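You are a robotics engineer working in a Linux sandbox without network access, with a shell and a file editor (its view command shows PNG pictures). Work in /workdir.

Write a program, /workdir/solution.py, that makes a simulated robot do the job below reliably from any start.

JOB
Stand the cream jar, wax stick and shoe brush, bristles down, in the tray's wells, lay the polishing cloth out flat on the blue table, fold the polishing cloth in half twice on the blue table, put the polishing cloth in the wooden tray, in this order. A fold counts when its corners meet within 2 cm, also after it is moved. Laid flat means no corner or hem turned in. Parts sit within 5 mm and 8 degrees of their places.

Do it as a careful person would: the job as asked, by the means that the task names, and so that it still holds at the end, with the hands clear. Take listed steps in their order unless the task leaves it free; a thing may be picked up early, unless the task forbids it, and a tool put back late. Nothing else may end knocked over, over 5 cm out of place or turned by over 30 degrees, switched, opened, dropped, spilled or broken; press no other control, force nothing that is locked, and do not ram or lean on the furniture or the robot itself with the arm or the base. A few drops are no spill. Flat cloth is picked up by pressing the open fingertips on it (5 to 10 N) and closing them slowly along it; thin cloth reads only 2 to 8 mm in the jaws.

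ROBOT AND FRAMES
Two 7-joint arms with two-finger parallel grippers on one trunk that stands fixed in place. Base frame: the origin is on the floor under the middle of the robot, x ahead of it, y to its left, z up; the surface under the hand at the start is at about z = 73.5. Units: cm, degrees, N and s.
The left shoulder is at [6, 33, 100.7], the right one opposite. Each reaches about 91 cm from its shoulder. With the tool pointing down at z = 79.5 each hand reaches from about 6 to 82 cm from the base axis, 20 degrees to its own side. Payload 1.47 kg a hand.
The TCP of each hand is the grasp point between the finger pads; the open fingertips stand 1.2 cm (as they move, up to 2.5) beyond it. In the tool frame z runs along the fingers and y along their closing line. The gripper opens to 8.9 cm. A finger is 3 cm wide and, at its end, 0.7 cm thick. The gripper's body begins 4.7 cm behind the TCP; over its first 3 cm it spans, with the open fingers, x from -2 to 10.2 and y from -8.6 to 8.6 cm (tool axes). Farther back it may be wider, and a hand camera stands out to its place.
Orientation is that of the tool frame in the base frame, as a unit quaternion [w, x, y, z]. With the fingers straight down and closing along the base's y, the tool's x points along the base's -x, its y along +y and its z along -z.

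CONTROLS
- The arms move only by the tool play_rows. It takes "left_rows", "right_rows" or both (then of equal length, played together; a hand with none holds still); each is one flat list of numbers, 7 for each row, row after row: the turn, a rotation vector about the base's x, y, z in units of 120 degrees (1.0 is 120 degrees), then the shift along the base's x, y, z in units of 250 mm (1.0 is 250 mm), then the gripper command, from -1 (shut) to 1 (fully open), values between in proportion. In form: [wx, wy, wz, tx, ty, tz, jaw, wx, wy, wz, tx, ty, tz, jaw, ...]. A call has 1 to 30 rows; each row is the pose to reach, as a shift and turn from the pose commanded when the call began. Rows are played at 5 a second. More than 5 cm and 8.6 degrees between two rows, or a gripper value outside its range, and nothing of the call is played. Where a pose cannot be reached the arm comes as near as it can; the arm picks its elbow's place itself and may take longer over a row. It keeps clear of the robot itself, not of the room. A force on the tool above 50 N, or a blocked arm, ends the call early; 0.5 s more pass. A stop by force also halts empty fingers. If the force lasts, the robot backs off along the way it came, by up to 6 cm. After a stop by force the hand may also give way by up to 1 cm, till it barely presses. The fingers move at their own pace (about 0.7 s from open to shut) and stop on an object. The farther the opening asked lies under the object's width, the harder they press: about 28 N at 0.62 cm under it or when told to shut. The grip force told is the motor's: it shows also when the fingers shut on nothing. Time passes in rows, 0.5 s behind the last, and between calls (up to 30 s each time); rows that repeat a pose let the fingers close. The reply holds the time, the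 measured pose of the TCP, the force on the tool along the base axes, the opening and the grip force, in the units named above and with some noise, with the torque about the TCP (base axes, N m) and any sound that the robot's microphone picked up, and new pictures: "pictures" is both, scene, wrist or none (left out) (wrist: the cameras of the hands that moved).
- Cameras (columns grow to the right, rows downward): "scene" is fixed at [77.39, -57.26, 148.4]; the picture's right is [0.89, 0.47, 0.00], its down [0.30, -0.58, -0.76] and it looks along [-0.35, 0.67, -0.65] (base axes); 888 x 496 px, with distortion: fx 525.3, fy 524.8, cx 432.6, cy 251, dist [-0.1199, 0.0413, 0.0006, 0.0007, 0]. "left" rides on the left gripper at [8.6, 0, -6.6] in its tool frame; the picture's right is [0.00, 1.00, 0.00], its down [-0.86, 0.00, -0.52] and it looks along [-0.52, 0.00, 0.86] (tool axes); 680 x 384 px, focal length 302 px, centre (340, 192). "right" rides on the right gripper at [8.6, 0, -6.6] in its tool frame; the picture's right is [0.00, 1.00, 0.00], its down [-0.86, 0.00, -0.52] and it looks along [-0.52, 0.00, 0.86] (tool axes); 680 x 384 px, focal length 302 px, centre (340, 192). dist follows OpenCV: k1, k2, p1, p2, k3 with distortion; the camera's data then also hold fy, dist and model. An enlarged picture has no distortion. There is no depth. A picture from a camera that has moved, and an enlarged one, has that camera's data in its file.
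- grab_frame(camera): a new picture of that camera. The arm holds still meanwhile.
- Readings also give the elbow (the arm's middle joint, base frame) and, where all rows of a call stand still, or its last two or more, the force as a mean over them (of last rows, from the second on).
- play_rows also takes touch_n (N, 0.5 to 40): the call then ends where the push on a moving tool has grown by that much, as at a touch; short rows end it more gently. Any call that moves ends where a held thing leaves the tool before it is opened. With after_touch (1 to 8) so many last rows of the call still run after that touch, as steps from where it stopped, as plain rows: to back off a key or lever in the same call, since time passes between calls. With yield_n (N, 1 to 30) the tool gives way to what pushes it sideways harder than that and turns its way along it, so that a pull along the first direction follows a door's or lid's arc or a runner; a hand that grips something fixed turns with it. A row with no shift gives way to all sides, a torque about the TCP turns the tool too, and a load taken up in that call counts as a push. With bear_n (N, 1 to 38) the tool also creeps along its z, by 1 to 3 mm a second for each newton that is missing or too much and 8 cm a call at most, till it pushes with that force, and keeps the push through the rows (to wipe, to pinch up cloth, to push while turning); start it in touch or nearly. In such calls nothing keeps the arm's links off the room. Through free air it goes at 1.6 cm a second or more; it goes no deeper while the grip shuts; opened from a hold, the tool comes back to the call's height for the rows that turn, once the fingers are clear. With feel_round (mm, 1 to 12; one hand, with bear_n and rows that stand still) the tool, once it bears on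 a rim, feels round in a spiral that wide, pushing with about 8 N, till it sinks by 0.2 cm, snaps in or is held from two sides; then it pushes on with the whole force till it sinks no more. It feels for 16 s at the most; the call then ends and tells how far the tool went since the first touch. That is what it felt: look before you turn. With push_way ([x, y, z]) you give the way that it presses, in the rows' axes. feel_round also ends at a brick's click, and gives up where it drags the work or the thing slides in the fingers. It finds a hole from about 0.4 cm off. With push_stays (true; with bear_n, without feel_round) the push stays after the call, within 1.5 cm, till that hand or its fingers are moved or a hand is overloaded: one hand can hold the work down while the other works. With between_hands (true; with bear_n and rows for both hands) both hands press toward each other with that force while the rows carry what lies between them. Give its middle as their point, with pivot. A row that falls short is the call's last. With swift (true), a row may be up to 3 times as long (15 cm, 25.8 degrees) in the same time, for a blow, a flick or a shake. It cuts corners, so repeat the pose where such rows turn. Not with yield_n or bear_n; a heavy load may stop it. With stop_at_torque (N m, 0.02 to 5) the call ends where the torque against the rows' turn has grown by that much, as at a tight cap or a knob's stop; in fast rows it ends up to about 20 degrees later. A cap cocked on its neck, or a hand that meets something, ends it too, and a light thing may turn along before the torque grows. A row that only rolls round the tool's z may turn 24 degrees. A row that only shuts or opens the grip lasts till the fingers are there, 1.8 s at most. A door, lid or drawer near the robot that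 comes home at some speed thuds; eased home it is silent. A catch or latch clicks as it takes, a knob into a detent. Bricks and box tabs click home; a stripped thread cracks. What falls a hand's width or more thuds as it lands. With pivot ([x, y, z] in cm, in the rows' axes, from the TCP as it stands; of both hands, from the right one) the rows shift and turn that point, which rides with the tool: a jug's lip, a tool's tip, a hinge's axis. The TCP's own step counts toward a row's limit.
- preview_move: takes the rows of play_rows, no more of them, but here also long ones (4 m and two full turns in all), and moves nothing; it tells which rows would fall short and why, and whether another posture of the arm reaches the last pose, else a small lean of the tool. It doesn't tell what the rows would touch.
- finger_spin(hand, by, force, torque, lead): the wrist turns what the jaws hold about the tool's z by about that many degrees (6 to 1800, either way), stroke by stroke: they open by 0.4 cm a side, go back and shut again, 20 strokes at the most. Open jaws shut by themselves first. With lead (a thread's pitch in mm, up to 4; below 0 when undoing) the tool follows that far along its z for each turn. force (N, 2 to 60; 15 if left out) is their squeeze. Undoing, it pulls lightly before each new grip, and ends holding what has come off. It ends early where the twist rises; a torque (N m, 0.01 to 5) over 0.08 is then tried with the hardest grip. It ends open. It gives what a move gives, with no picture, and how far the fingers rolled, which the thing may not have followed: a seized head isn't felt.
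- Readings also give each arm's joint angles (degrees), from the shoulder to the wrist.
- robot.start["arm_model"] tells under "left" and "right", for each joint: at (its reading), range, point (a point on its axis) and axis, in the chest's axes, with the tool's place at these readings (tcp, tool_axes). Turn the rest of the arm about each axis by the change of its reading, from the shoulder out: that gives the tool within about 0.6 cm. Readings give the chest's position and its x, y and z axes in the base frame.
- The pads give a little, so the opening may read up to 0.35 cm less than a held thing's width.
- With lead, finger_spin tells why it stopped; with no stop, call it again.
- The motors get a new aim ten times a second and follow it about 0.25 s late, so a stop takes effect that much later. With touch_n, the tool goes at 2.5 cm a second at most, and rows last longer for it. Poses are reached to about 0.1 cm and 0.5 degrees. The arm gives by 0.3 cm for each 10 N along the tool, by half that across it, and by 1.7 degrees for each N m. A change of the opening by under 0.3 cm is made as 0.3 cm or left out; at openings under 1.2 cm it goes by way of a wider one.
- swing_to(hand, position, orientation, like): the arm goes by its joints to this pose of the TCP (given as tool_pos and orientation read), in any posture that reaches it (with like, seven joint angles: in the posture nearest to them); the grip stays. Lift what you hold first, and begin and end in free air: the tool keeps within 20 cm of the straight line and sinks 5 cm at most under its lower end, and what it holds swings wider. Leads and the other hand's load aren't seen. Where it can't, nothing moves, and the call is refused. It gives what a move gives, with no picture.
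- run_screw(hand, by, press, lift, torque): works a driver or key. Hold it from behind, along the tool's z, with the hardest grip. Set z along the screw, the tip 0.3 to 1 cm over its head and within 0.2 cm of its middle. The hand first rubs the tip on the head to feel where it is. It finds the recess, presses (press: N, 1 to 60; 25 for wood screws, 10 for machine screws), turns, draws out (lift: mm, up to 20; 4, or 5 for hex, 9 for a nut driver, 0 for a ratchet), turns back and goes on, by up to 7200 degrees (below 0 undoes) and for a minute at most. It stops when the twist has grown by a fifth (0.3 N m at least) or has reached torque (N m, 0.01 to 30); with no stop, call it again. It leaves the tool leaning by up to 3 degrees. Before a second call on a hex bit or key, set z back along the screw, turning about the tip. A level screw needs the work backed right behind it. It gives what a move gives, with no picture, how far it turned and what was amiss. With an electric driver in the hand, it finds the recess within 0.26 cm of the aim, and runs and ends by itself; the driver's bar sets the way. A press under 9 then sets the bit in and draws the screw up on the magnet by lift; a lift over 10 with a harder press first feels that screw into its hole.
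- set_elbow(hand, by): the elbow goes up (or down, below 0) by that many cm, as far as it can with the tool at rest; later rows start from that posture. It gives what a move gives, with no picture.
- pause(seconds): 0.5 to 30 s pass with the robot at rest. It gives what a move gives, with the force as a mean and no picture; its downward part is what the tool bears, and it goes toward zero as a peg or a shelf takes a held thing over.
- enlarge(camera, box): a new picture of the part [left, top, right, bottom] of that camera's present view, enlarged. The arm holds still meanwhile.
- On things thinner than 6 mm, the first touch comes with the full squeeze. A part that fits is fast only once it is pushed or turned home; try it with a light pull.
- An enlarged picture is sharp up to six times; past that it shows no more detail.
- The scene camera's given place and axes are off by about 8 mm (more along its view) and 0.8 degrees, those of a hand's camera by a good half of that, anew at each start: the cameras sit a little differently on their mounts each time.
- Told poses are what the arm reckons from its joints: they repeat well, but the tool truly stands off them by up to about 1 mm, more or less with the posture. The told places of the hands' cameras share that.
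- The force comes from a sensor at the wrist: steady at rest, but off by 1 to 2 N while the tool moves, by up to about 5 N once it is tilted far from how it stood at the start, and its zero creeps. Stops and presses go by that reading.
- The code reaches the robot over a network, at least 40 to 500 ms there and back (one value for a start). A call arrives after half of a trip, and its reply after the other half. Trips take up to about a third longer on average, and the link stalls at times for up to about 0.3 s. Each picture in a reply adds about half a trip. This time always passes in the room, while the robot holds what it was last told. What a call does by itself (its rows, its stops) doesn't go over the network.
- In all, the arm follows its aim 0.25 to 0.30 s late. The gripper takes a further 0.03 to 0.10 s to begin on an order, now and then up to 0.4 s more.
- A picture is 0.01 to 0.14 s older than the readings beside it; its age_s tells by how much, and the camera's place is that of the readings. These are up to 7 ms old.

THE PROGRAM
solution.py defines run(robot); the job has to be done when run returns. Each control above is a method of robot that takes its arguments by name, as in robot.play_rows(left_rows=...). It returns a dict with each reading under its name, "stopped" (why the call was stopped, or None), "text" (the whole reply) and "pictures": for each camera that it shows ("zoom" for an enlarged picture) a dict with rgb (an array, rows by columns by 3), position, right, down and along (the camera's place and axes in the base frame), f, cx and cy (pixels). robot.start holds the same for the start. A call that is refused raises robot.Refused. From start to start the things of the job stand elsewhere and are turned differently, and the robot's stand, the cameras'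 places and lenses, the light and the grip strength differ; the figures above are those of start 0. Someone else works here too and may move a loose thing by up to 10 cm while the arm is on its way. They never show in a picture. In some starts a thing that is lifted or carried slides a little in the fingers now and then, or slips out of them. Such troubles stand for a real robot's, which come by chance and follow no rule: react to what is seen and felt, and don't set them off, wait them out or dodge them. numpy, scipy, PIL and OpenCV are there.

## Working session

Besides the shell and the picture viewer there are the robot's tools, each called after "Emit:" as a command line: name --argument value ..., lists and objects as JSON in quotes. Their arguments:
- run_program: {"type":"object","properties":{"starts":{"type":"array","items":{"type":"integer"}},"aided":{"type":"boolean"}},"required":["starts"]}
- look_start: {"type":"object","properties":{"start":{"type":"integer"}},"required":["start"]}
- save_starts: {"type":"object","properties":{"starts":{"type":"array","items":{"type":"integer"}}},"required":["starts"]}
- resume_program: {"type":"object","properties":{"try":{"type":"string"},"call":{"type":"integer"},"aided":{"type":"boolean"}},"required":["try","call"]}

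Start 0 reads:
t: 0.0
left_tool_pos: [33.22, 62.41, 98.95]
left_orientation: [0.001, 0.0, 1.0, 0.0]
left_ft_force: [0.0, 0.0, 0.0]
left_torque: [0.0, 0.0, 0.0]
left_grip_width: 8.89
left_grip_force: 0.0
left_joint angles: [-19.1, -15.7, -25.6, 127.8, -7.3, 66.5, 139.0]
left_elbow: [2.11, 34.01, 130.2]
right_tool_pos: [37.1, -12.75, 108.78]
right_orientation: [0.001, 0.0, 1.0, 0.0]
right_ft_force: [0.0, 0.0, 0.0]
right_torque: [0.0, 0.0, 0.0]
right_grip_width: 8.89
right_grip_force: 0.0
right_joint angles: [60.0, -22.6, -21.5, 117.6, -8.2, 83.6, -139.0]
right_elbow: [4.3, -39.78, 129.6]
chest position: [0.01, -0.0, 100.71]
chest axes: [[1.0, 0.0, 0.0], [0.0, 1.0, 0.0], [0.0, 0.0, 1.0]]
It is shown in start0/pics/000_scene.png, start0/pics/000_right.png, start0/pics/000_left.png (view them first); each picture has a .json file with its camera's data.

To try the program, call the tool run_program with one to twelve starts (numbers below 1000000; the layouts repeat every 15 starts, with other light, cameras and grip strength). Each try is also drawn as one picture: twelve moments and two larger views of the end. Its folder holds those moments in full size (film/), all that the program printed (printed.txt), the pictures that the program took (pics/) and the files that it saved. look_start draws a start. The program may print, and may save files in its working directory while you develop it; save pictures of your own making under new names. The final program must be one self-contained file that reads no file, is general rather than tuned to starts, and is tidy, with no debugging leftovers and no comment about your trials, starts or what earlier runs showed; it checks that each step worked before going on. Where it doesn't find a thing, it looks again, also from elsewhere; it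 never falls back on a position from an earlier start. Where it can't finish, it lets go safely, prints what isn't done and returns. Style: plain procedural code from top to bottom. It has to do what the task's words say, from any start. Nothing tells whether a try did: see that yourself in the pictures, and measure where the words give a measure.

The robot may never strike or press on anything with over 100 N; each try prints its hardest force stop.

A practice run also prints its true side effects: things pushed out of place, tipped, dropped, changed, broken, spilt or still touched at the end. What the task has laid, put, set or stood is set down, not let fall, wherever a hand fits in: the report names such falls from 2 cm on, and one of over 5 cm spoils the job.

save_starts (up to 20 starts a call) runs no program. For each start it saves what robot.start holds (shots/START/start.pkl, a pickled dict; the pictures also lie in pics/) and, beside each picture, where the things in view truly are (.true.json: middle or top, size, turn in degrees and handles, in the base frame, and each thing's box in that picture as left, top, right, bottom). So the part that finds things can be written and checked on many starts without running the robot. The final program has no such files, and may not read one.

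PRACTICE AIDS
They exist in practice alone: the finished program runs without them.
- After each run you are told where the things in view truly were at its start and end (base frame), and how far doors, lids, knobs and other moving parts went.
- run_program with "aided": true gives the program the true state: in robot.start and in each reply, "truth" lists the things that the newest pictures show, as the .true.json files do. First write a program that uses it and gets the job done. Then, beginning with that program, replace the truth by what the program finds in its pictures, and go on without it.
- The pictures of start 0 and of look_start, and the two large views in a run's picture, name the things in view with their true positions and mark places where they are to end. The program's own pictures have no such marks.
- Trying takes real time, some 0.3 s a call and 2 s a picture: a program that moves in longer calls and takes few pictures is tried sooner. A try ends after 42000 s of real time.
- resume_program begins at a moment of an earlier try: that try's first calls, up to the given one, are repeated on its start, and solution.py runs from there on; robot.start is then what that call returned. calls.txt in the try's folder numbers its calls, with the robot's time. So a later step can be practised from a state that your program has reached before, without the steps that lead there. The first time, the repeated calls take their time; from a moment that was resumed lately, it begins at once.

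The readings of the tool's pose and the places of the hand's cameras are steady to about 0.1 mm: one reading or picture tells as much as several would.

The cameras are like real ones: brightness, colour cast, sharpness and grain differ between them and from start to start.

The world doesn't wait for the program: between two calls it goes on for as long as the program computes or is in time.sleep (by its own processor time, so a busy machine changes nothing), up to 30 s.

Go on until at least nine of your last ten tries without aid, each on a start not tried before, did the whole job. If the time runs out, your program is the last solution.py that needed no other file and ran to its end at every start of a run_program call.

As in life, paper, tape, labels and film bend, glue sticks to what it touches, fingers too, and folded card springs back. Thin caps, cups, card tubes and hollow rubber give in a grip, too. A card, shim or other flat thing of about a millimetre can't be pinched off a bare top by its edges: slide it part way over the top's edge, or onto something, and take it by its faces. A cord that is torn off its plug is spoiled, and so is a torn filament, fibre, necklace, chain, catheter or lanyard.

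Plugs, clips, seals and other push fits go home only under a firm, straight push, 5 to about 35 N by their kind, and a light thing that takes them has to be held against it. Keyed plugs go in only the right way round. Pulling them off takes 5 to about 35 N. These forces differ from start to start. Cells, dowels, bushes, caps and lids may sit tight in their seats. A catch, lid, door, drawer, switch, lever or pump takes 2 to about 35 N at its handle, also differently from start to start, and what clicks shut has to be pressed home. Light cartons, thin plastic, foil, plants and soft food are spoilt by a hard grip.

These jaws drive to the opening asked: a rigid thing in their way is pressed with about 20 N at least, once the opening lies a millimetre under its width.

```bash
cd /workdir; ls -laR . | head -50; cat start0/pics/*.json; nproc; free -g; python3 -c "import cv2, numpy, scipy; print(cv2.__version__, numpy.__version__, scipy.__version__)"
```

```text
.:
total 16
drwxr-xr-x  4 agent agent 4096 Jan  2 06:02 .
drwxr-xr-x 22 root  root  4096 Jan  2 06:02 ..
drwxr-xr-x  2 agent agent 4096 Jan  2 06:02 pics
drwxr-xr-x  3 agent agent 4096 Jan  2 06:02 start0

./pics:
total 8
drwxr-xr-x 2 agent agent 4096 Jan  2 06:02 .
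drwxr-xr-x 4 agent agent 4096 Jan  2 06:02 ..

./start0:
total 12
drwxr-xr-x 3 agent agent 4096 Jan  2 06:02 .
drwxr-xr-x 4 agent agent 4096 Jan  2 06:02 ..
drwxr-xr-x 2 agent agent 4096 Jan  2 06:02 pics

./start0/pics:
total 1360
drwxr-xr-x 2 agent agent   4096 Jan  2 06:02 .
drwxr-xr-x 3 agent agent   4096 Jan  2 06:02 ..
-rw-r--r-- 1 agent agent    194 Jan  1  1970 000_left.json
-rw-r--r-- 1 agent agent 358673 Jan  1  1970 000_left.png
-rw-r--r-- 1 agent agent    195 Jan  1  1970 000_right.json
-rw-r--r-- 1 agent agent 394460 Jan  1  1970 000_right.png
-rw-r--r-- 1 agent agent    272 Jan  1  1970 000_scene.json
-rw-r--r-- 1 agent agent 610716 Jan  1  1970 000_scene.png
{"position": [24.5, 62.49, 105.54], "right": [-0.0004, 1.0, -0.0007], "down": [0.8549, 0.0008, 0.5188], "along": [0.5188, -0.0004, -0.8549], "f": 301.7, "cx": 340.0, "cy": 192.0, "age_s": 0.111}{"position": [28.47, -12.78, 115.23], "right": [0.0002, 1.0, -0.0015], "down": [0.8554, 0.0006, 0.5181], "along": [0.5181, -0.0013, -0.8553], "f": 301.7, "cx": 340.0, "cy": 192.0, "age_s": 0.101}{"position": [77.39, -57.26, 148.4], "right": [0.8851, 0.4655, 0.0], "down": [0.3036, -0.5773, -0.758], "along": [-0.3528, 0.6708, -0.6523], "f": 525.3, "cx": 432.6, "cy": 251.0, "fy": 524.8, "dist": [-0.1199, 0.0413, 0.0006, 0.0007, 0], "model": "radial", "age_s": 0.127}2
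               total        used        free      shared  buff/cache   available
Mem:               3           0           3           0           0           3
Swap:              0           0           0
4.12.0 2.3.5 1.16.1
```

View /workdir/start0/pics/000_scene.png

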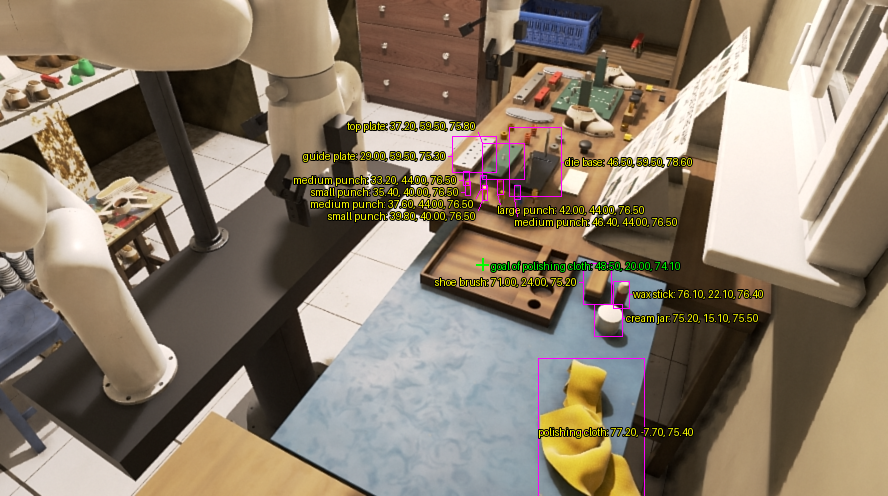

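View /workdir/start0/pics/000_right.png

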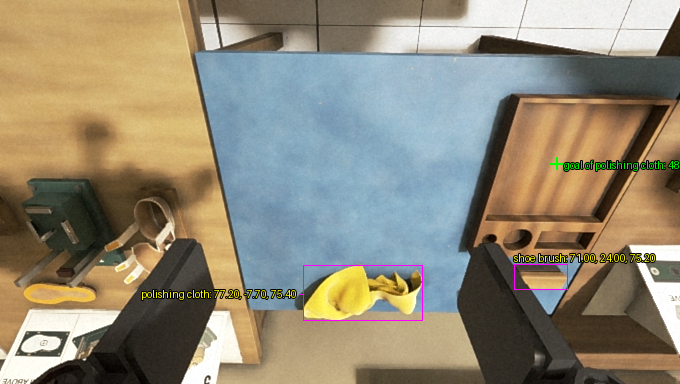

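View /workdir/start0/pics/000_left.png

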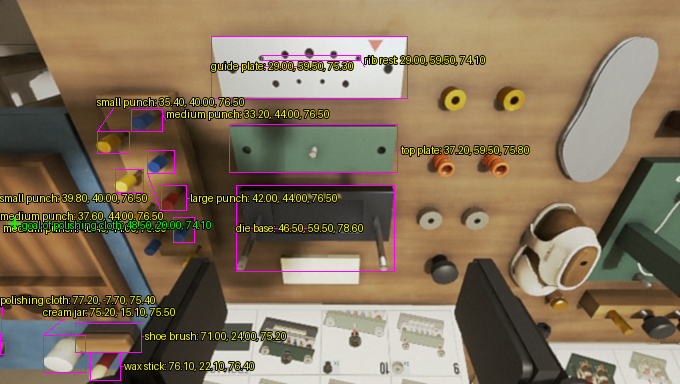

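Emit:
save_starts --starts '[0,1,2,3,4,5,6,7,8,9,10,11,12,13,14]'

```text
shots/0: start.pkl, pics/000_scene.true.json, pics/000_right.true.json, pics/000_left.true.json
shots/1: start.pkl, pics/000_scene.true.json, pics/000_right.true.json, pics/000_left.true.json
shots/2: start.pkl, pics/000_scene.true.json, pics/000_right.true.json, pics/000_left.true.json
shots/3: start.pkl, pics/000_scene.true.json, pics/000_right.true.json, pics/000_left.true.json
shots/4: start.pkl, pics/000_scene.true.json, pics/000_right.true.json, pics/000_left.true.json
shots/5: start.pkl, pics/000_scene.true.json, pics/000_right.true.json, pics/000_left.true.json
shots/6: start.pkl, pics/000_scene.true.json, pics/000_right.true.json, pics/000_left.true.json
shots/7: start.pkl, pics/000_scene.true.json, pics/000_right.true.json, pics/000_left.true.json
shots/8: start.pkl, pics/000_scene.true.json, pics/000_right.true.json, pics/000_left.true.json
shots/9: start.pkl, pics/000_scene.true.json, pics/000_right.true.json, pics/000_left.true.json
shots/10: start.pkl, pics/000_scene.true.json, pics/000_right.true.json, pics/000_left.true.json
shots/11: start.pkl, pics/000_scene.true.json, pics/000_right.true.json, pics/000_left.true.json
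shots/12: start.pkl, pics/000_scene.true.json, pics/000_right.true.json, pics/000_left.true.json
shots/13: start.pkl, pics/000_scene.true.json, pics/000_right.true.json, pics/000_left.true.json
shots/14: start.pkl, pics/000_scene.true.json, pics/000_right.true.json, pics/000_left.true.json
```

```bash
cd /workdir; ls -R shots/0; cat shots/0/pics/000_scene.true.json; python3 -c "
import pickle
d=pickle.load(open('shots/0/start.pkl','rb'))
for k,v in d.items():
    if k=='pictures':
        for c,p in v.items(): print(c,{a:(b.shape if hasattr(b,'shape') else b) for a,b in p.items()})
    else: print(k,':',v)
"
```

```text
shots/0:
pics
start.pkl

shots/0/pics:
000_left.json
000_left.png
000_left.true.json
000_right.json
000_right.png
000_right.true.json
000_scene.json
000_scene.png
000_scene.true.json
{"time_s": 0.0, "things": [{"name": "shoe brush", "centre": [71.0, 24.0, 75.2], "size": [8.5, 3.4, 3.5], "yaw": -90.0, "tilt": 0, "foot_top_z": [73.5, 77.0], "box": [583, 263, 611, 304]}, {"name": "cream jar", "centre": [75.2, 15.1, 75.5], "size": [4.4, 4.4, 4.0], "yaw": -47.0, "tilt": 0, "foot_top_z": [73.5, 77.5], "box": [594, 304, 622, 336]}, {"name": "wax stick", "centre": [76.1, 22.1, 76.4], "size": [2.2, 2.2, 5.8], "yaw": -179.0, "tilt": 0, "foot_top_z": [73.5, 79.3], "box": [613, 281, 629, 308]}, {"name": "polishing cloth", "centre": [77.2, -7.7, 75.4], "corners": [[76.0, 2.1, 76.3], [71.5, 2.2, 73.6], [79.7, -19.5, 77.1], [88.1, -13.0, 70.6]], "top_z": 78.9, "own_corners": [[71.5, 2.2, 73.6], [76.1, -6.4, 73.6], [88.1, -13.0, 70.6], [70.2, -8.4, 73.8]], "lies_open": 0.25, "box": [538, 358, 644, 509]}, {"name": "blue table", "top": [59.0, 0.5, 73.5], "size": [49.0, 63.0], "yaw": 0.0}, {"name": "wooden tray", "top": [48.5, 20.0, 74.1], "size": [18.8, 18.8], "yaw": -90.0},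 {"name": "guide plate", "centre": [29.0, 59.5, 75.3], "size": [17.2, 5.2, 1.2], "yaw": -90.0, "tilt": 0, "foot_top_z": [74.7, 75.9], "box": [452, 136, 496, 172]}, {"name": "top plate", "centre": [37.2, 59.5, 75.8], "size": [17.2, 5.2, 2.2], "yaw": -90.0, "tilt": 0, "foot_top_z": [74.7, 76.9], "box": [482, 143, 524, 179]}, {"name": "rib rest", "centre": [29.0, 59.5, 74.1], "size": [11.0, 4.0, 1.2], "yaw": -90.0, "tilt": 0, "foot_top_z": [73.5, 74.7]}, {"name": "die base", "centre": [46.5, 59.5, 78.6], "size": [18.4, 7.6, 10.2], "yaw": -90.0, "tilt": 0, "foot_top_z": [73.5, 83.7], "box": [509, 127, 561, 196]}, {"name": "medium punch", "centre": [33.2, 44.0, 76.5], "size": [1.2, 1.2, 5.3], "yaw": -90.0, "tilt": 0, "foot_top_z": [73.9, 79.2], "box": [463, 171, 469, 185]}, {"name": "medium punch", "centre": [37.6, 44.0, 76.5], "size": [1.2, 1.2, 5.3], "yaw": -90.0, "tilt": 0, "foot_top_z": [73.9, 79.2], "box": [480, 175, 486, 189]}, {"name": "large punch", "centre": [42.0, 44.0, 76.5], "size": [1.2, 1.2, 5.3], "yaw": -90.0, "tilt": 0, "foot_top_z": [73.9, 79.2], "box": [497, 179, 503, 194]}, {"name": "small punch", "centre": [35.4, 40.0, 76.5], "size": [1.2, 1.2, 5.3], "yaw": -90.0, "tilt": 0, "foot_top_z": [73.9, 79.2], "box": [465, 181, 470, 195]}, {"name": "medium punch", "centre": [46.4, 44.0, 76.5], "size": [1.2, 1.2, 5.3], "yaw": -90.0, "tilt": 0, "foot_top_z": [73.9, 79.2], "box": [514, 185, 520, 199]}, {"name": "small punch", "centre": [39.8, 40.0, 76.5], "size": [1.2, 1.2, 5.3], "yaw": -90.0, "tilt": 0, "foot_top_z": [73.9, 79.2], "box": [482, 185, 487, 200]}]}stopped : None
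text : t: 0.0
left_tool_pos: [33.22, 62.41, 98.95]
left_orientation: [0.001, 0.0, 1.0, 0.0]
left_ft_force: [0.0, 0.0, 0.0]
left_torque: [0.0, 0.0, 0.0]
left_grip_width: 8.89
left_grip_force: 0.0
left_joint angles: [-19.1, -15.7, -25.6, 127.8, -7.3, 66.5, 139.0]
left_elbow: [2.11, 34.01, 130.2]
right_tool_pos: [37.1, -12.75, 108.78]
right_orientation: [0.001, 0.0, 1.0, 0.0]
right_ft_force: [0.0, 0.0, 0.0]
right_torque: [0.0, 0.0, 0.0]
right_grip_width: 8.89
right_grip_force: 0.0
right_joint angles: [60.0, -22.6, -21.5, 117.6, -8.2, 83.6, -139.0]
right_elbow: [4.3, -39.78, 129.6]
chest position: [0.01, -0.0, 100.71]
chest axes: [[1.0, 0.0, 0.0], [0.0, 1.0, 0.0], [0.0, 0.0, 1.0]]
t : 0.0
left_tool_pos : [33.22, 62.41, 98.95]
left_orientation : [0.001, 0.0, 1.0, 0.0]
left_ft_force : [0.0, 0.0, 0.0]
left_torque : [0.0, 0.0, 0.0]
left_grip_width : 8.89
left_grip_force : 0.0
left_joint angles : [-19.1, -15.7, -25.6, 127.8, -7.3, 66.5, 139.0]
left_elbow : [2.11, 34.01, 130.2]
right_tool_pos : [37.1, -12.75, 108.78]
right_orientation : [0.001, 0.0, 1.0, 0.0]
right_ft_force : [0.0, 0.0, 0.0]
right_torque : [0.0, 0.0, 0.0]
right_grip_width : 8.89
right_grip_force : 0.0
right_joint angles : [60.0, -22.6, -21.5, 117.6, -8.2, 83.6, -139.0]
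right_elbow : [4.3, -39.78, 129.6]
chest position : [0.01, -0.0, 100.71]
chest axes : [[1.0, 0.0, 0.0], [0.0, 1.0, 0.0], [0.0, 0.0, 1.0]]
scene {'position': (3,), 'right': (3,), 'down': (3,), 'along': (3,), 'f': 525.3, 'cx': 432.6, 'cy': 251.0, 'fy': 524.8, 'dist': (5,), 'model': 'radial', 'age_s': 0.127, 'rgb': (496, 888, 3)}
right {'position': (3,), 'right': (3,), 'down': (3,), 'along': (3,), 'f': 301.7, 'cx': 340.0, 'cy': 192.0, 'age_s': 0.101, 'rgb': (384, 680, 3)}
left {'position': (3,), 'right': (3,), 'down': (3,), 'along': (3,), 'f': 301.7, 'cx': 340.0, 'cy': 192.0, 'age_s': 0.111, 'rgb': (384, 680, 3)}
arm_model : {'left': {'at': [-19.15, -15.68, -25.63, 127.81, -7.27, 66.47, 139.0], 'range': [[-175.0, 175.0], [-116.0, 118.0], [-175.0, 175.0], [-3.0, 181.0], [-175.0, 175.0], [-95.0, 178.0], [-175.0, 175.0]], 'point': [[6.0, 33.0, 0.0], [6.0, 33.0, 0.0], [-1.48, 30.4, 28.21], [2.08, 34.04, 29.49], [27.45, 57.42, 22.92], [27.45, 57.42, 22.92], [33.2, 62.41, 13.23]], 'axis': [[0.0, 0.0, -1.0], [-0.328, 0.9447, 0.0], [0.2553, 0.0886, -0.9628], [-0.6891, 0.7151, -0.1169], [-0.6923, -0.6021, 0.3977], [-0.6565, 0.7543, -0.0008], [-0.0017, -0.0005, 1.0]], 'slides': [False, False, False, False, False, False, False], 'tcp': [33.23, 62.42, -1.75], 'tool_axes': [[-1.0, -0.0006, -0.0017], [-0.0006, 1.0, 0.0005], [0.0017, 0.0005, -1.0]]}, 'right': {'at': [60.02, -22.59, -21.45, 117.63, -8.16, 83.56, -138.98], 'range': [[-175.0, 175.0], [-116.0, 118.0], [-175.0, 175.0], [-3.0, 181.0], [-175.0, 175.0], [-95.0, 178.0], [-175.0, 175.0]], 'point': [[6.0, -33.0, 0.0], [6.0, -33.0, 0.0], [0.38, -42.75, 27.05], [4.29, -39.8, 28.93], [31.35, -17.74, 32.74], [31.35, -17.74, 32.74], [37.09, -12.75, 23.04]], 'axis': [[0.0, 0.0, 1.0], [-0.8662, 0.4997, 0.0], [-0.1919, -0.3328, 0.9233], [-0.6375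, 0.7575, 0.1405], [0.7501, 0.6519, -0.1114], [-0.6561, 0.7547, -0.0006], [0.001, 0.0, -1.0]], 'slides': [False, False, False, False, False, False, False], 'tcp': [37.11, -12.75, 8.06], 'tool_axes': [[-1.0, 0.0003, -0.001], [0.0003, 1.0, 0.0], [0.001, 0.0, -1.0]]}}
```

```bash
cd /workdir; mkdir -p tmp; cat > mont.py <<'E'
import sys,cv2,numpy as np
def mont(files,cols,out,scale=1.0,labels=None):
    ims=[cv2.imread(f) if isinstance(f,str) else f for f in files]
    ims=[cv2.resize(i,None,fx=scale,fy=scale,interpolation=cv2.INTER_AREA) for i in ims]
    h=max(i.shape[0] for i in ims); w=max(i.shape[1] for i in ims)
    rows=(len(ims)+cols-1)//cols
    M=np.zeros((rows*h,cols*w,3),np.uint8)
    for k,i in enumerate(ims):
        r,c=divmod(k,cols); M[r*h:r*h+i.shape[0],c*w:c*w+i.shape[1]]=i
        l=labels[k] if labels else (files[k][-28:] if isinstance(files[k],str) else str(k))
        cv2.putText(M,l,(c*w+3,r*h+14),0,0.45,(0,0,0),3);cv2.putText(M,l,(c*w+3,r*h+14),0,0.45,(0,255,0),1)
    cv2.imwrite(out,M)
if __name__=='__main__':
    mont(sys.argv[4:],int(sys.argv[2]),sys.argv[1],float(sys.argv[3]))
E
python3 mont.py tmp/a.png 3 0.7 $(for i in $(seq 0 14); do echo shots/$i/pics/000_scene.png; done); python3 mont.py tmp/b.png 3 0.9 $(for i in $(seq 0 14); do echo shots/$i/pics/000_right.png; done)
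```

```text
(no output)
```

View /workdir/tmp/a.png

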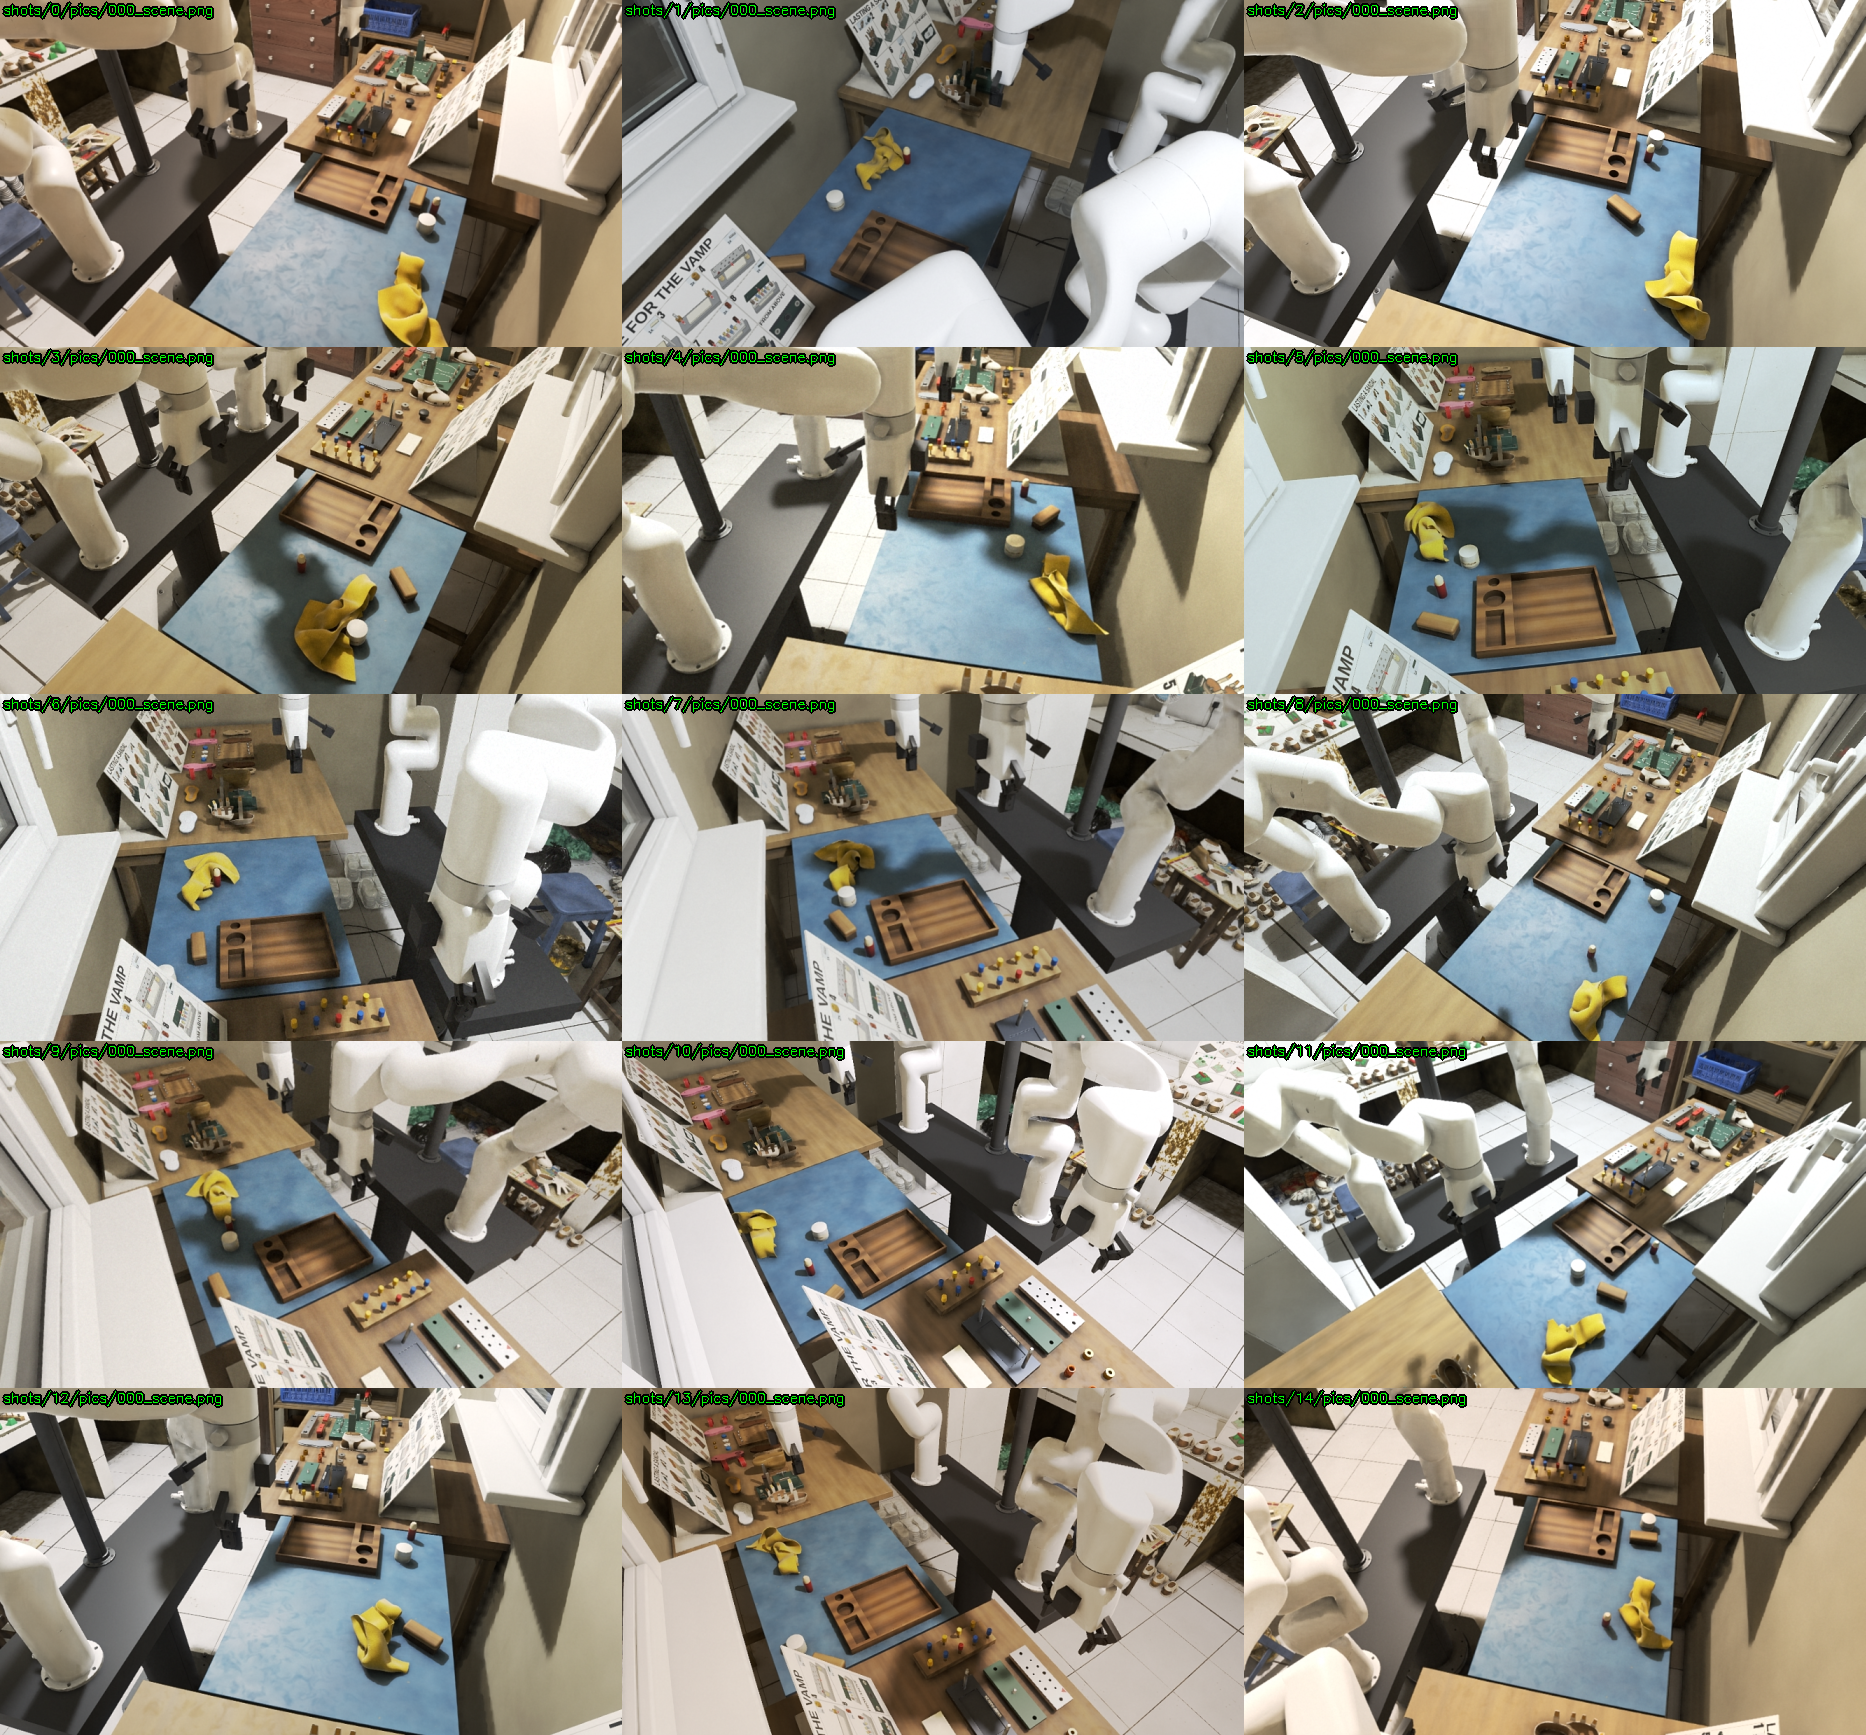

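View /workdir/tmp/b.png

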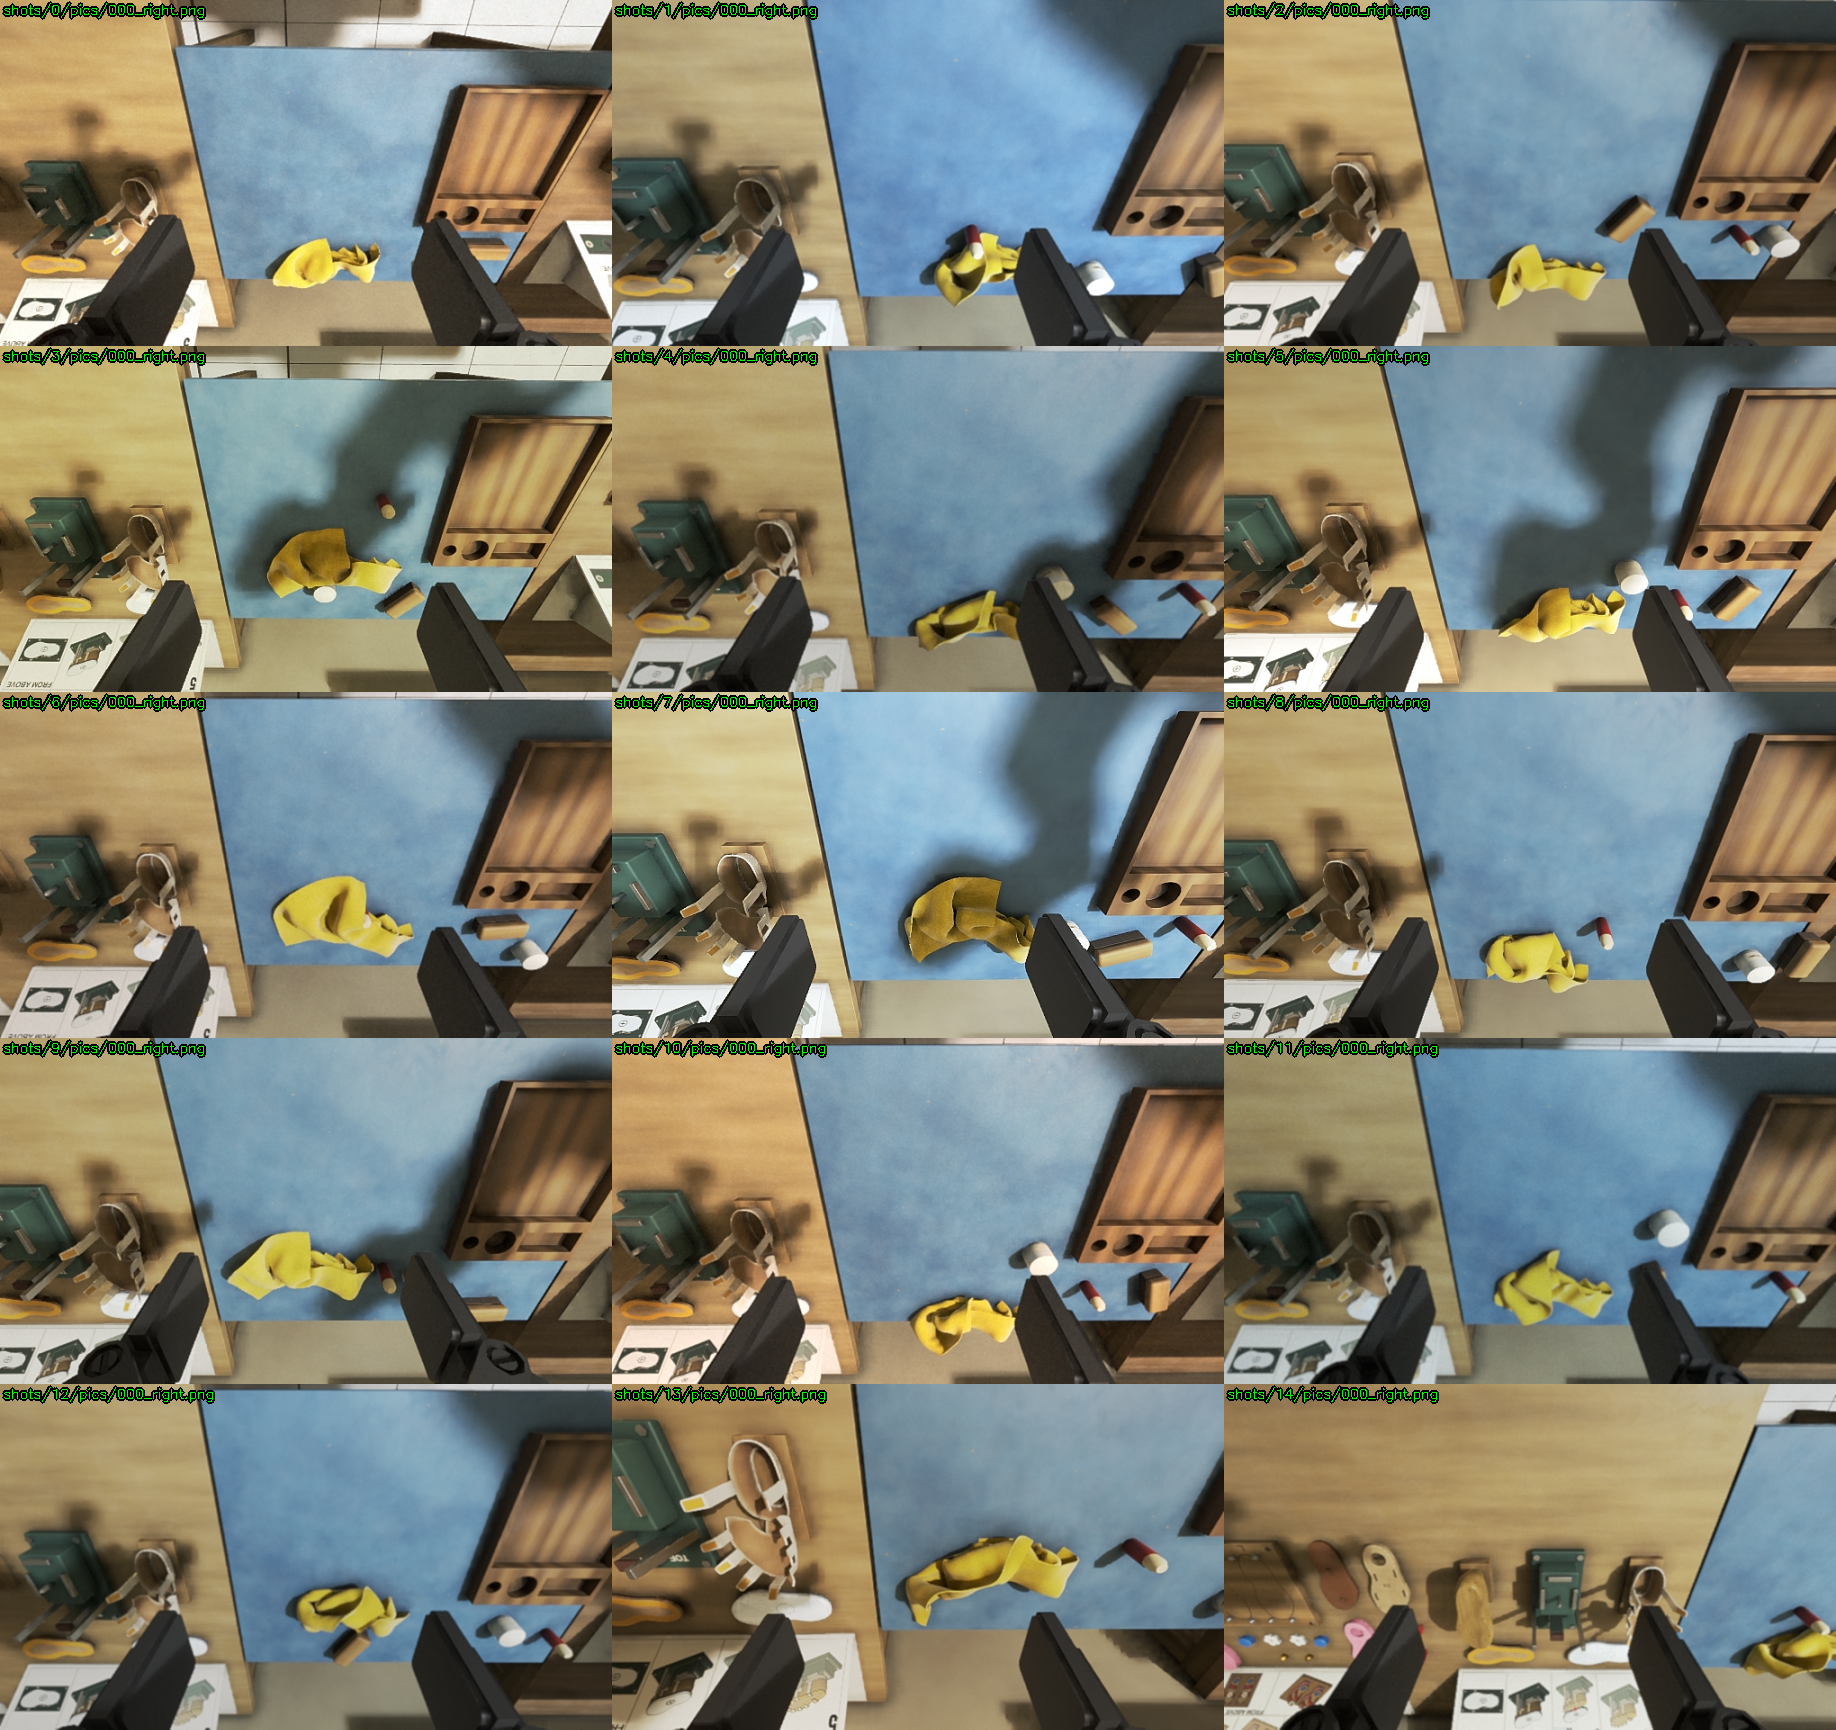

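```bash
cd /workdir; python3 -c "
import json,pickle
for i in range(15):
    d=pickle.load(open(f'shots/{i}/start.pkl','rb'))
    print('---',i,d['left_tool_pos'],d['right_tool_pos'],d['chest position'],d['pictures']['scene']['position'])
    seen=set()
    for c in ['scene','right','left']:
      for t in json.load(open(f'shots/{i}/pics/000_{c}.true.json'))['things']:
        if t['name'] in ('shoe brush','cream jar','wax stick','polishing cloth','blue table','wooden tray') and t['name'] not in seen:
            seen.add(t['name']); t.pop('box',0);t.pop('foot_top_z',0); t.pop('corners',0);print('  ',*t.values())
"
```

```text
--- 0 [33.22, 62.41, 98.95] [37.1, -12.75, 108.78] [0.01, -0.0, 100.71] [ 77.39 -57.26 148.4 ]
   shoe brush [71.0, 24.0, 75.2] [8.5, 3.4, 3.5] -90.0 0
   cream jar [75.2, 15.1, 75.5] [4.4, 4.4, 4.0] -47.0 0
   wax stick [76.1, 22.1, 76.4] [2.2, 2.2, 5.8] -179.0 0
   polishing cloth [77.2, -7.7, 75.4] 78.9 [[71.5, 2.2, 73.6], [76.1, -6.4, 73.6], [88.1, -13.0, 70.6], [70.2, -8.4, 73.8]] 0.25
   blue table [59.0, 0.5, 73.5] [49.0, 63.0] 0.0
   wooden tray [48.5, 20.0, 74.1] [18.8, 18.8] -90.0
--- 1 [32.03, 63.42, 107.14] [43.65, -15.53, 100.4] [-0.0, -0.01, 100.68] [ 23.96  71.46 165.41]
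   shoe brush [75.9, 37.6, 75.2] [8.5, 3.4, 3.5] 32.0 0
   cream jar [76.0, 16.3, 75.5] [4.4, 4.4, 4.0] 49.0 0
   wax stick [66.1, -6.2, 76.4] [2.2, 2.2, 5.8] -87.0 0
   polishing cloth [73.0, -2.6, 75.9] 81.9 [[70.3, 7.6, 73.6], [71.5, -3.2, 73.6], [82.5, -8.7, 75.2], [67.8, -1.5, 73.6]] 0.18
   blue table [59.0, 5.5, 73.5] [49.0, 63.0] 0.0
   wooden tray [48.5, 25.0, 74.1] [18.8, 18.8] -90.0
--- 2 [33.51, 62.11, 102.78] [43.58, -15.68, 104.57] [0.01, 0.01, 100.71] [ 63.73 -59.37 150.12]
   shoe brush [65.9, 1.7, 75.2] [8.5, 3.4, 3.5] 147.0 0
   cream jar [70.6, 29.3, 75.5] [4.4, 4.4, 4.0] 35.0 0
   wax stick [69.6, 22.3, 76.4] [2.2, 2.2, 5.8] -26.0 0
   polishing cloth [81.1, -12.8, 75.2] 80.2 [[78.6, -1.9, 73.6], [81.9, -11.7, 73.6], [87.3, -21.4, 68.1], [73.6, -14.4, 73.6]] 0.19
   blue table [59.0, 0.5, 73.5] [49.0, 63.0] 0.0
   wooden tray [48.5, 20.0, 74.1] [18.8, 18.8] -90.0
--- 3 [38.69, 5.96, 106.4] [39.61, -23.88, 109.71] [-0.01, -0.0, 100.71] [ 84.63 -63.52 159.05]
   shoe brush [75.7, -3.3, 75.2] [8.5, 3.4, 3.5] -40.0 0
   cream jar [71.9, -20.2, 75.5] [4.4, 4.4, 4.0] 167.0 0
   wax stick [52.4, -11.0, 76.4] [2.2, 2.2, 5.8] 103.0 0
   polishing cloth [67.2, -18.1, 75.4] 79.2 [[65.7, -7.0, 73.6], [68.6, -16.3, 73.6], [76.6, -29.5, 74.0], [58.5, -17.2, 73.7]] 0.29
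   blue table [59.0, -9.5, 73.5] [49.0, 63.0] 0.0
   wooden tray [48.5, 10.0, 74.1] [18.8, 18.8] -90.0
--- 4 [45.89, 32.86, 102.57] [43.26, -16.49, 101.91] [-0.01, -0.0, 100.69] [ 58.29 -70.09 143.89]
   shoe brush [74.9, 19.0, 75.2] [8.5, 3.4, 3.5] 50.0 0
   cream jar [66.7, 6.1, 75.5] [4.4, 4.4, 4.0] 164.0 0
   wax stick [69.4, 30.2, 76.4] [2.2, 2.2, 5.8] -64.0 0
   polishing cloth [76.6, -6.1, 75.2] 80.5 [[73.5, 3.8, 73.6], [76.9, -4.7, 73.6], [86.9, -15.0, 73.4], [70.6, -2.5, 73.8]] 0.2
   blue table [59.0, 5.5, 73.5] [49.0, 63.0] 0.0
   wooden tray [48.5, 25.0, 74.1] [18.8, 18.8] -90.0
--- 5 [40.64, 22.14, 109.13] [43.94, -14.57, 103.67] [-0.0, 0.02, 100.7] [ 56.4   77.62 142.55]
   shoe brush [73.2, 22.4, 75.2] [8.5, 3.4, 3.5] 158.0 0
   cream jar [67.4, 2.7, 75.5] [4.4, 4.4, 4.0] -8.0 0
   wax stick [73.4, 12.5, 76.4] [2.2, 2.2, 5.8] -149.0 0
   polishing cloth [78.1, -8.3, 75.5] 78.7 [[72.6, 1.1, 73.6], [76.4, -8.7, 73.6], [87.0, -17.2, 69.8], [72.0, -7.4, 73.6]] 0.24
   blue table [59.0, 0.5, 73.5] [49.0, 63.0] 0.0
   wooden tray [48.5, 20.0, 74.1] [18.8, 18.8] -90.0
--- 6 [34.25, 61.4, 109.55] [42.8, -17.76, 106.39] [0.02, -0.0, 100.69] [ 56.69  91.87 149.38]
   shoe brush [70.6, 18.2, 75.2] [8.5, 3.4, 3.5] 96.0 0
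   cream jar [77.8, 26.6, 75.5] [4.4, 4.4, 4.0] 10.0 0
   wax stick [66.6, -8.1, 76.5] [2.2, 2.2, 5.8] -152.0 5
   polishing cloth [70.0, -10.6, 75.5] 79.5 [[71.4, 2.1, 73.6], [71.2, -10.1, 73.6], [77.7, -22.3, 73.6], [61.8, -7.9, 73.6]] 0.32
   blue table [59.0, 0.5, 73.5] [49.0, 63.0] 0.0
   wooden tray [48.5, 20.0, 74.1] [18.8, 18.8] -90.0
--- 7 [40.47, 22.46, 107.98] [45.96, -18.38, 100.61] [-0.0, -0.01, 100.71] [ 74.02  76.65 138.33]
   shoe brush [73.6, 15.7, 75.2] [8.5, 3.4, 3.5] 111.0 0
   cream jar [70.8, 6.2, 75.5] [4.4, 4.4, 4.0] 71.0 0
   wax stick [68.9, 25.0, 76.4] [2.2, 2.2, 5.8] 7.0 0
   polishing cloth [68.4, -8.8, 75.2] 79.2 [[69.4, 3.1, 74.0], [70.0, -6.5, 73.6], [77.3, -18.2, 74.8], [60.7, -5.8, 73.6]] 0.27
   blue table [59.0, 0.5, 73.5] [49.0, 63.0] 0.0
   wooden tray [48.5, 20.0, 74.1] [18.8, 18.8] -90.0
--- 8 [33.45, 62.15, 98.87] [43.92, -14.64, 102.18] [0.01, -0.0, 100.7] [ 78.8  -45.17 160.31]
   shoe brush [74.1, 33.0, 75.2] [8.5, 3.4, 3.5] 0.0 0
   cream jar [76.7, 25.4, 75.5] [4.4, 4.4, 4.0] 70.0 0
   wax stick [67.9, -3.2, 76.4] [2.2, 2.2, 5.8] -76.0 0
   polishing cloth [75.5, -14.8, 75.8] 80.1 [[79.1, -4.2, 73.8], [73.7, -15.1, 73.6], [82.7, -23.8, 74.2], [74.1, -9.1, 75.7]] 0.17
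   blue table [59.0, 0.5, 73.5] [49.0, 63.0] 0.0
   wooden tray [48.5, 20.0, 74.1] [18.8, 18.8] -90.0
--- 9 [47.07, 25.2, 101.89] [44.06, -14.12, 102.78] [0.0, -0.01, 100.7] [ 80.15  69.05 145.96]
   shoe brush [78.4, 19.6, 75.2] [8.5, 3.4, 3.5] 92.0 0
   cream jar [70.7, 5.9, 75.5] [4.4, 4.4, 4.0] 95.0 0
   wax stick [68.9, -0.1, 76.4] [2.2, 2.2, 5.8] 51.0 0
   polishing cloth [68.3, -14.4, 75.5] 78.9 [[66.0, -3.7, 73.6], [67.8, -12.7, 73.6], [77.4, -23.2, 73.6], [61.4, -13.5, 73.6]] 0.25
   blue table [59.0, 0.5, 73.5] [49.0, 63.0] 0.0
   wooden tray [48.5, 20.0, 74.1] [18.8, 18.8] -90.0
--- 10 [33.89, 61.75, 101.23] [42.85, -17.34, 104.09] [-0.0, 0.01, 100.7] [ 85.77  80.56 152.41]
   shoe brush [73.2, 26.9, 75.2] [8.5, 3.4, 3.5] -159.0 0
   cream jar [64.9, 3.6, 75.5] [4.4, 4.4, 4.0] -62.0 0
   wax stick [73.0, 14.8, 76.4] [2.2, 2.2, 5.8] 79.0 0
   polishing cloth [80.4, -8.2, 75.6] 81.1 [[78.8, 3.9, 73.6], [82.6, -6.0, 73.6], [86.8, -17.2, 67.9], [74.7, -6.6, 75.4]] 0.18
   blue table [59.0, 0.5, 73.5] [49.0, 63.0] 0.0
   wooden tray [48.5, 20.0, 74.1] [18.8, 18.8] -90.0
--- 11 [34.3, 61.31, 106.36] [42.75, -17.72, 102.48] [-0.0, 0.01, 100.68] [ 91.6  -39.61 158.37]
   shoe brush [69.7, 4.5, 75.2] [8.5, 3.4, 3.5] 22.0 0
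   cream jar [57.3, 3.3, 75.5] [4.4, 4.4, 4.0] -127.0 0
   wax stick [68.9, 26.7, 76.4] [2.2, 2.2, 5.8] -94.0 0
   polishing cloth [71.6, -14.1, 75.2] 79.7 [[70.9, -4.1, 73.6], [72.5, -13.3, 73.6], [79.3, -21.3, 73.7], [63.4, -12.8, 73.9]] 0.2
   blue table [59.0, 0.5, 73.5] [49.0, 63.0] 0.0
   wooden tray [48.5, 20.0, 74.1] [18.8, 18.8] -90.0
--- 12 [34.2, 61.41, 108.3] [42.32, -18.72, 105.38] [0.01, -0.02, 100.7] [ 62.41 -66.23 140.52]
   shoe brush [76.9, -9.8, 75.2] [8.5, 3.4, 3.5] -32.0 0
   cream jar [72.2, 18.8, 75.5] [4.4, 4.4, 4.0] -43.0 0
   wax stick [74.6, 28.5, 76.4] [2.2, 2.2, 5.8] -138.0 0
   polishing cloth [67.2, -11.2, 75.8] 82.0 [[68.8, 0.6, 74.0], [66.4, -11.3, 73.6], [74.5, -16.0, 73.6], [65.5, -5.5, 77.9]] 0.18
   blue table [59.0, 0.5, 73.5] [49.0, 63.0] 0.0
   wooden tray [48.5, 20.0, 74.1] [18.8, 18.8] -90.0
--- 13 [33.49, 62.15, 102.06] [58.53, -25.6, 99.25] [-0.0, 0.01, 100.71] [ 76.24  82.23 155.72]
   shoe brush [72.0, 30.5, 75.2] [8.5, 3.4, 3.5] 135.0 0
   cream jar [77.2, 21.7, 75.5] [4.4, 4.4, 4.0] 130.0 0
   wax stick [68.0, 3.1, 76.4] [2.2, 2.2, 5.8] -13.0 0
   polishing cloth [71.0, -16.1, 75.5] 80.9 [[68.2, -5.7, 73.6], [71.0, -16.7, 73.6], [81.0, -24.3, 75.4], [65.9, -11.2, 76.1]] 0.19
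   blue table [59.0, 0.5, 73.5] [49.0, 63.0] 0.0
   wooden tray [48.5, 20.0, 74.1] [18.8, 18.8] -90.0
--- 14 [31.73, 63.67, 106.47] [38.41, -56.54, 106.5] [-0.01, 0.01, 100.7] [ 62.66 -60.36 178.37]
   shoe brush [73.4, 25.8, 75.2] [8.5, 3.4, 3.5] -177.0 0
   cream jar [74.3, 32.4, 75.5] [4.4, 4.4, 4.0] 174.0 0
   wax stick [66.2, -4.9, 76.4] [2.2, 2.2, 5.8] 50.0 0
   polishing cloth [75.0, 0.0, 75.8] 81.3 [[72.2, 10.0, 73.6], [72.5, -1.1, 73.6], [84.3, -7.2, 75.3], [70.6, 2.5, 73.7]] 0.17
   blue table [59.0, 5.5, 73.5] [49.0, 63.0] 0.0
   wooden tray [48.5, 25.0, 74.1] [18.8, 18.8] -90.0
```

```bash
cd /workdir; cat > solution.py <<'E'
import numpy as np, time, cv2, pickle
from scipy.spatial.transform import Rotation as Rot
def run(robot):
    print([m for m in dir(robot) if not m.startswith('_')])
    s=robot.start
    print(s.keys())
    t0=time.time()
    def go(hand,p,R,jaw=1,pics='none'):
        nonlocal s
        p0=np.array(s[hand+'_tool_pos']);q=s[hand+'_orientation'];R0=Rot.from_quat([*q[1:],q[0]])
        d=np.array(p)-p0;w=(R*R0.inv()).as_rotvec(degrees=True)
        n=int(max(np.linalg.norm(d)/3,np.linalg.norm(w)/6))+1
        rows=[]
        for i in range(1,n+1): rows+=[*(w*i/n/120),*(d*i/n/25),jaw]
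        rows+=rows[-7:]
        s=robot.play_rows(**{hand+'_rows':[float(x) for x in rows]},pictures=pics)
        print(s['text'],time.time()-t0)
    D=Rot.from_quat([0,1,0,0])
    go('left',[33,55,108],D)
    go('right',[52,-12,105],Rot.from_euler('y',20,degrees=True)*D,pics='both')
    go('right',[58,12,95],Rot.from_euler('y',20,degrees=True)*D,pics='both')
    print(s.keys())
    r=robot.enlarge(camera='right',box=[200,50,600,330]); print(r['text'], {k:v for k,v in r['pictures']['zoom'].items() if k!='rgb'}, r['pictures']['zoom']['rgb'].shape,time.time()-t0)
    go('right',[58,15,88],D,pics='wrist')
    r=robot.enlarge(camera='right',box=[0,0,680,384]); print(r['pictures']['zoom']['rgb'].shape,time.time()-t0)
    r=robot.enlarge(camera='scene',box=[500,240,700,360]); print(r['pictures']['zoom']['rgb'].shape,time.time()-t0)
    print(r.get('truth'))
    r=robot.preview_move(right_rows=[0,0,0,1,0,0,1]);print(r)
    go('right',[58,15,98],D,jaw=-1,pics='wrist')
E
```

```text
(no output)
```

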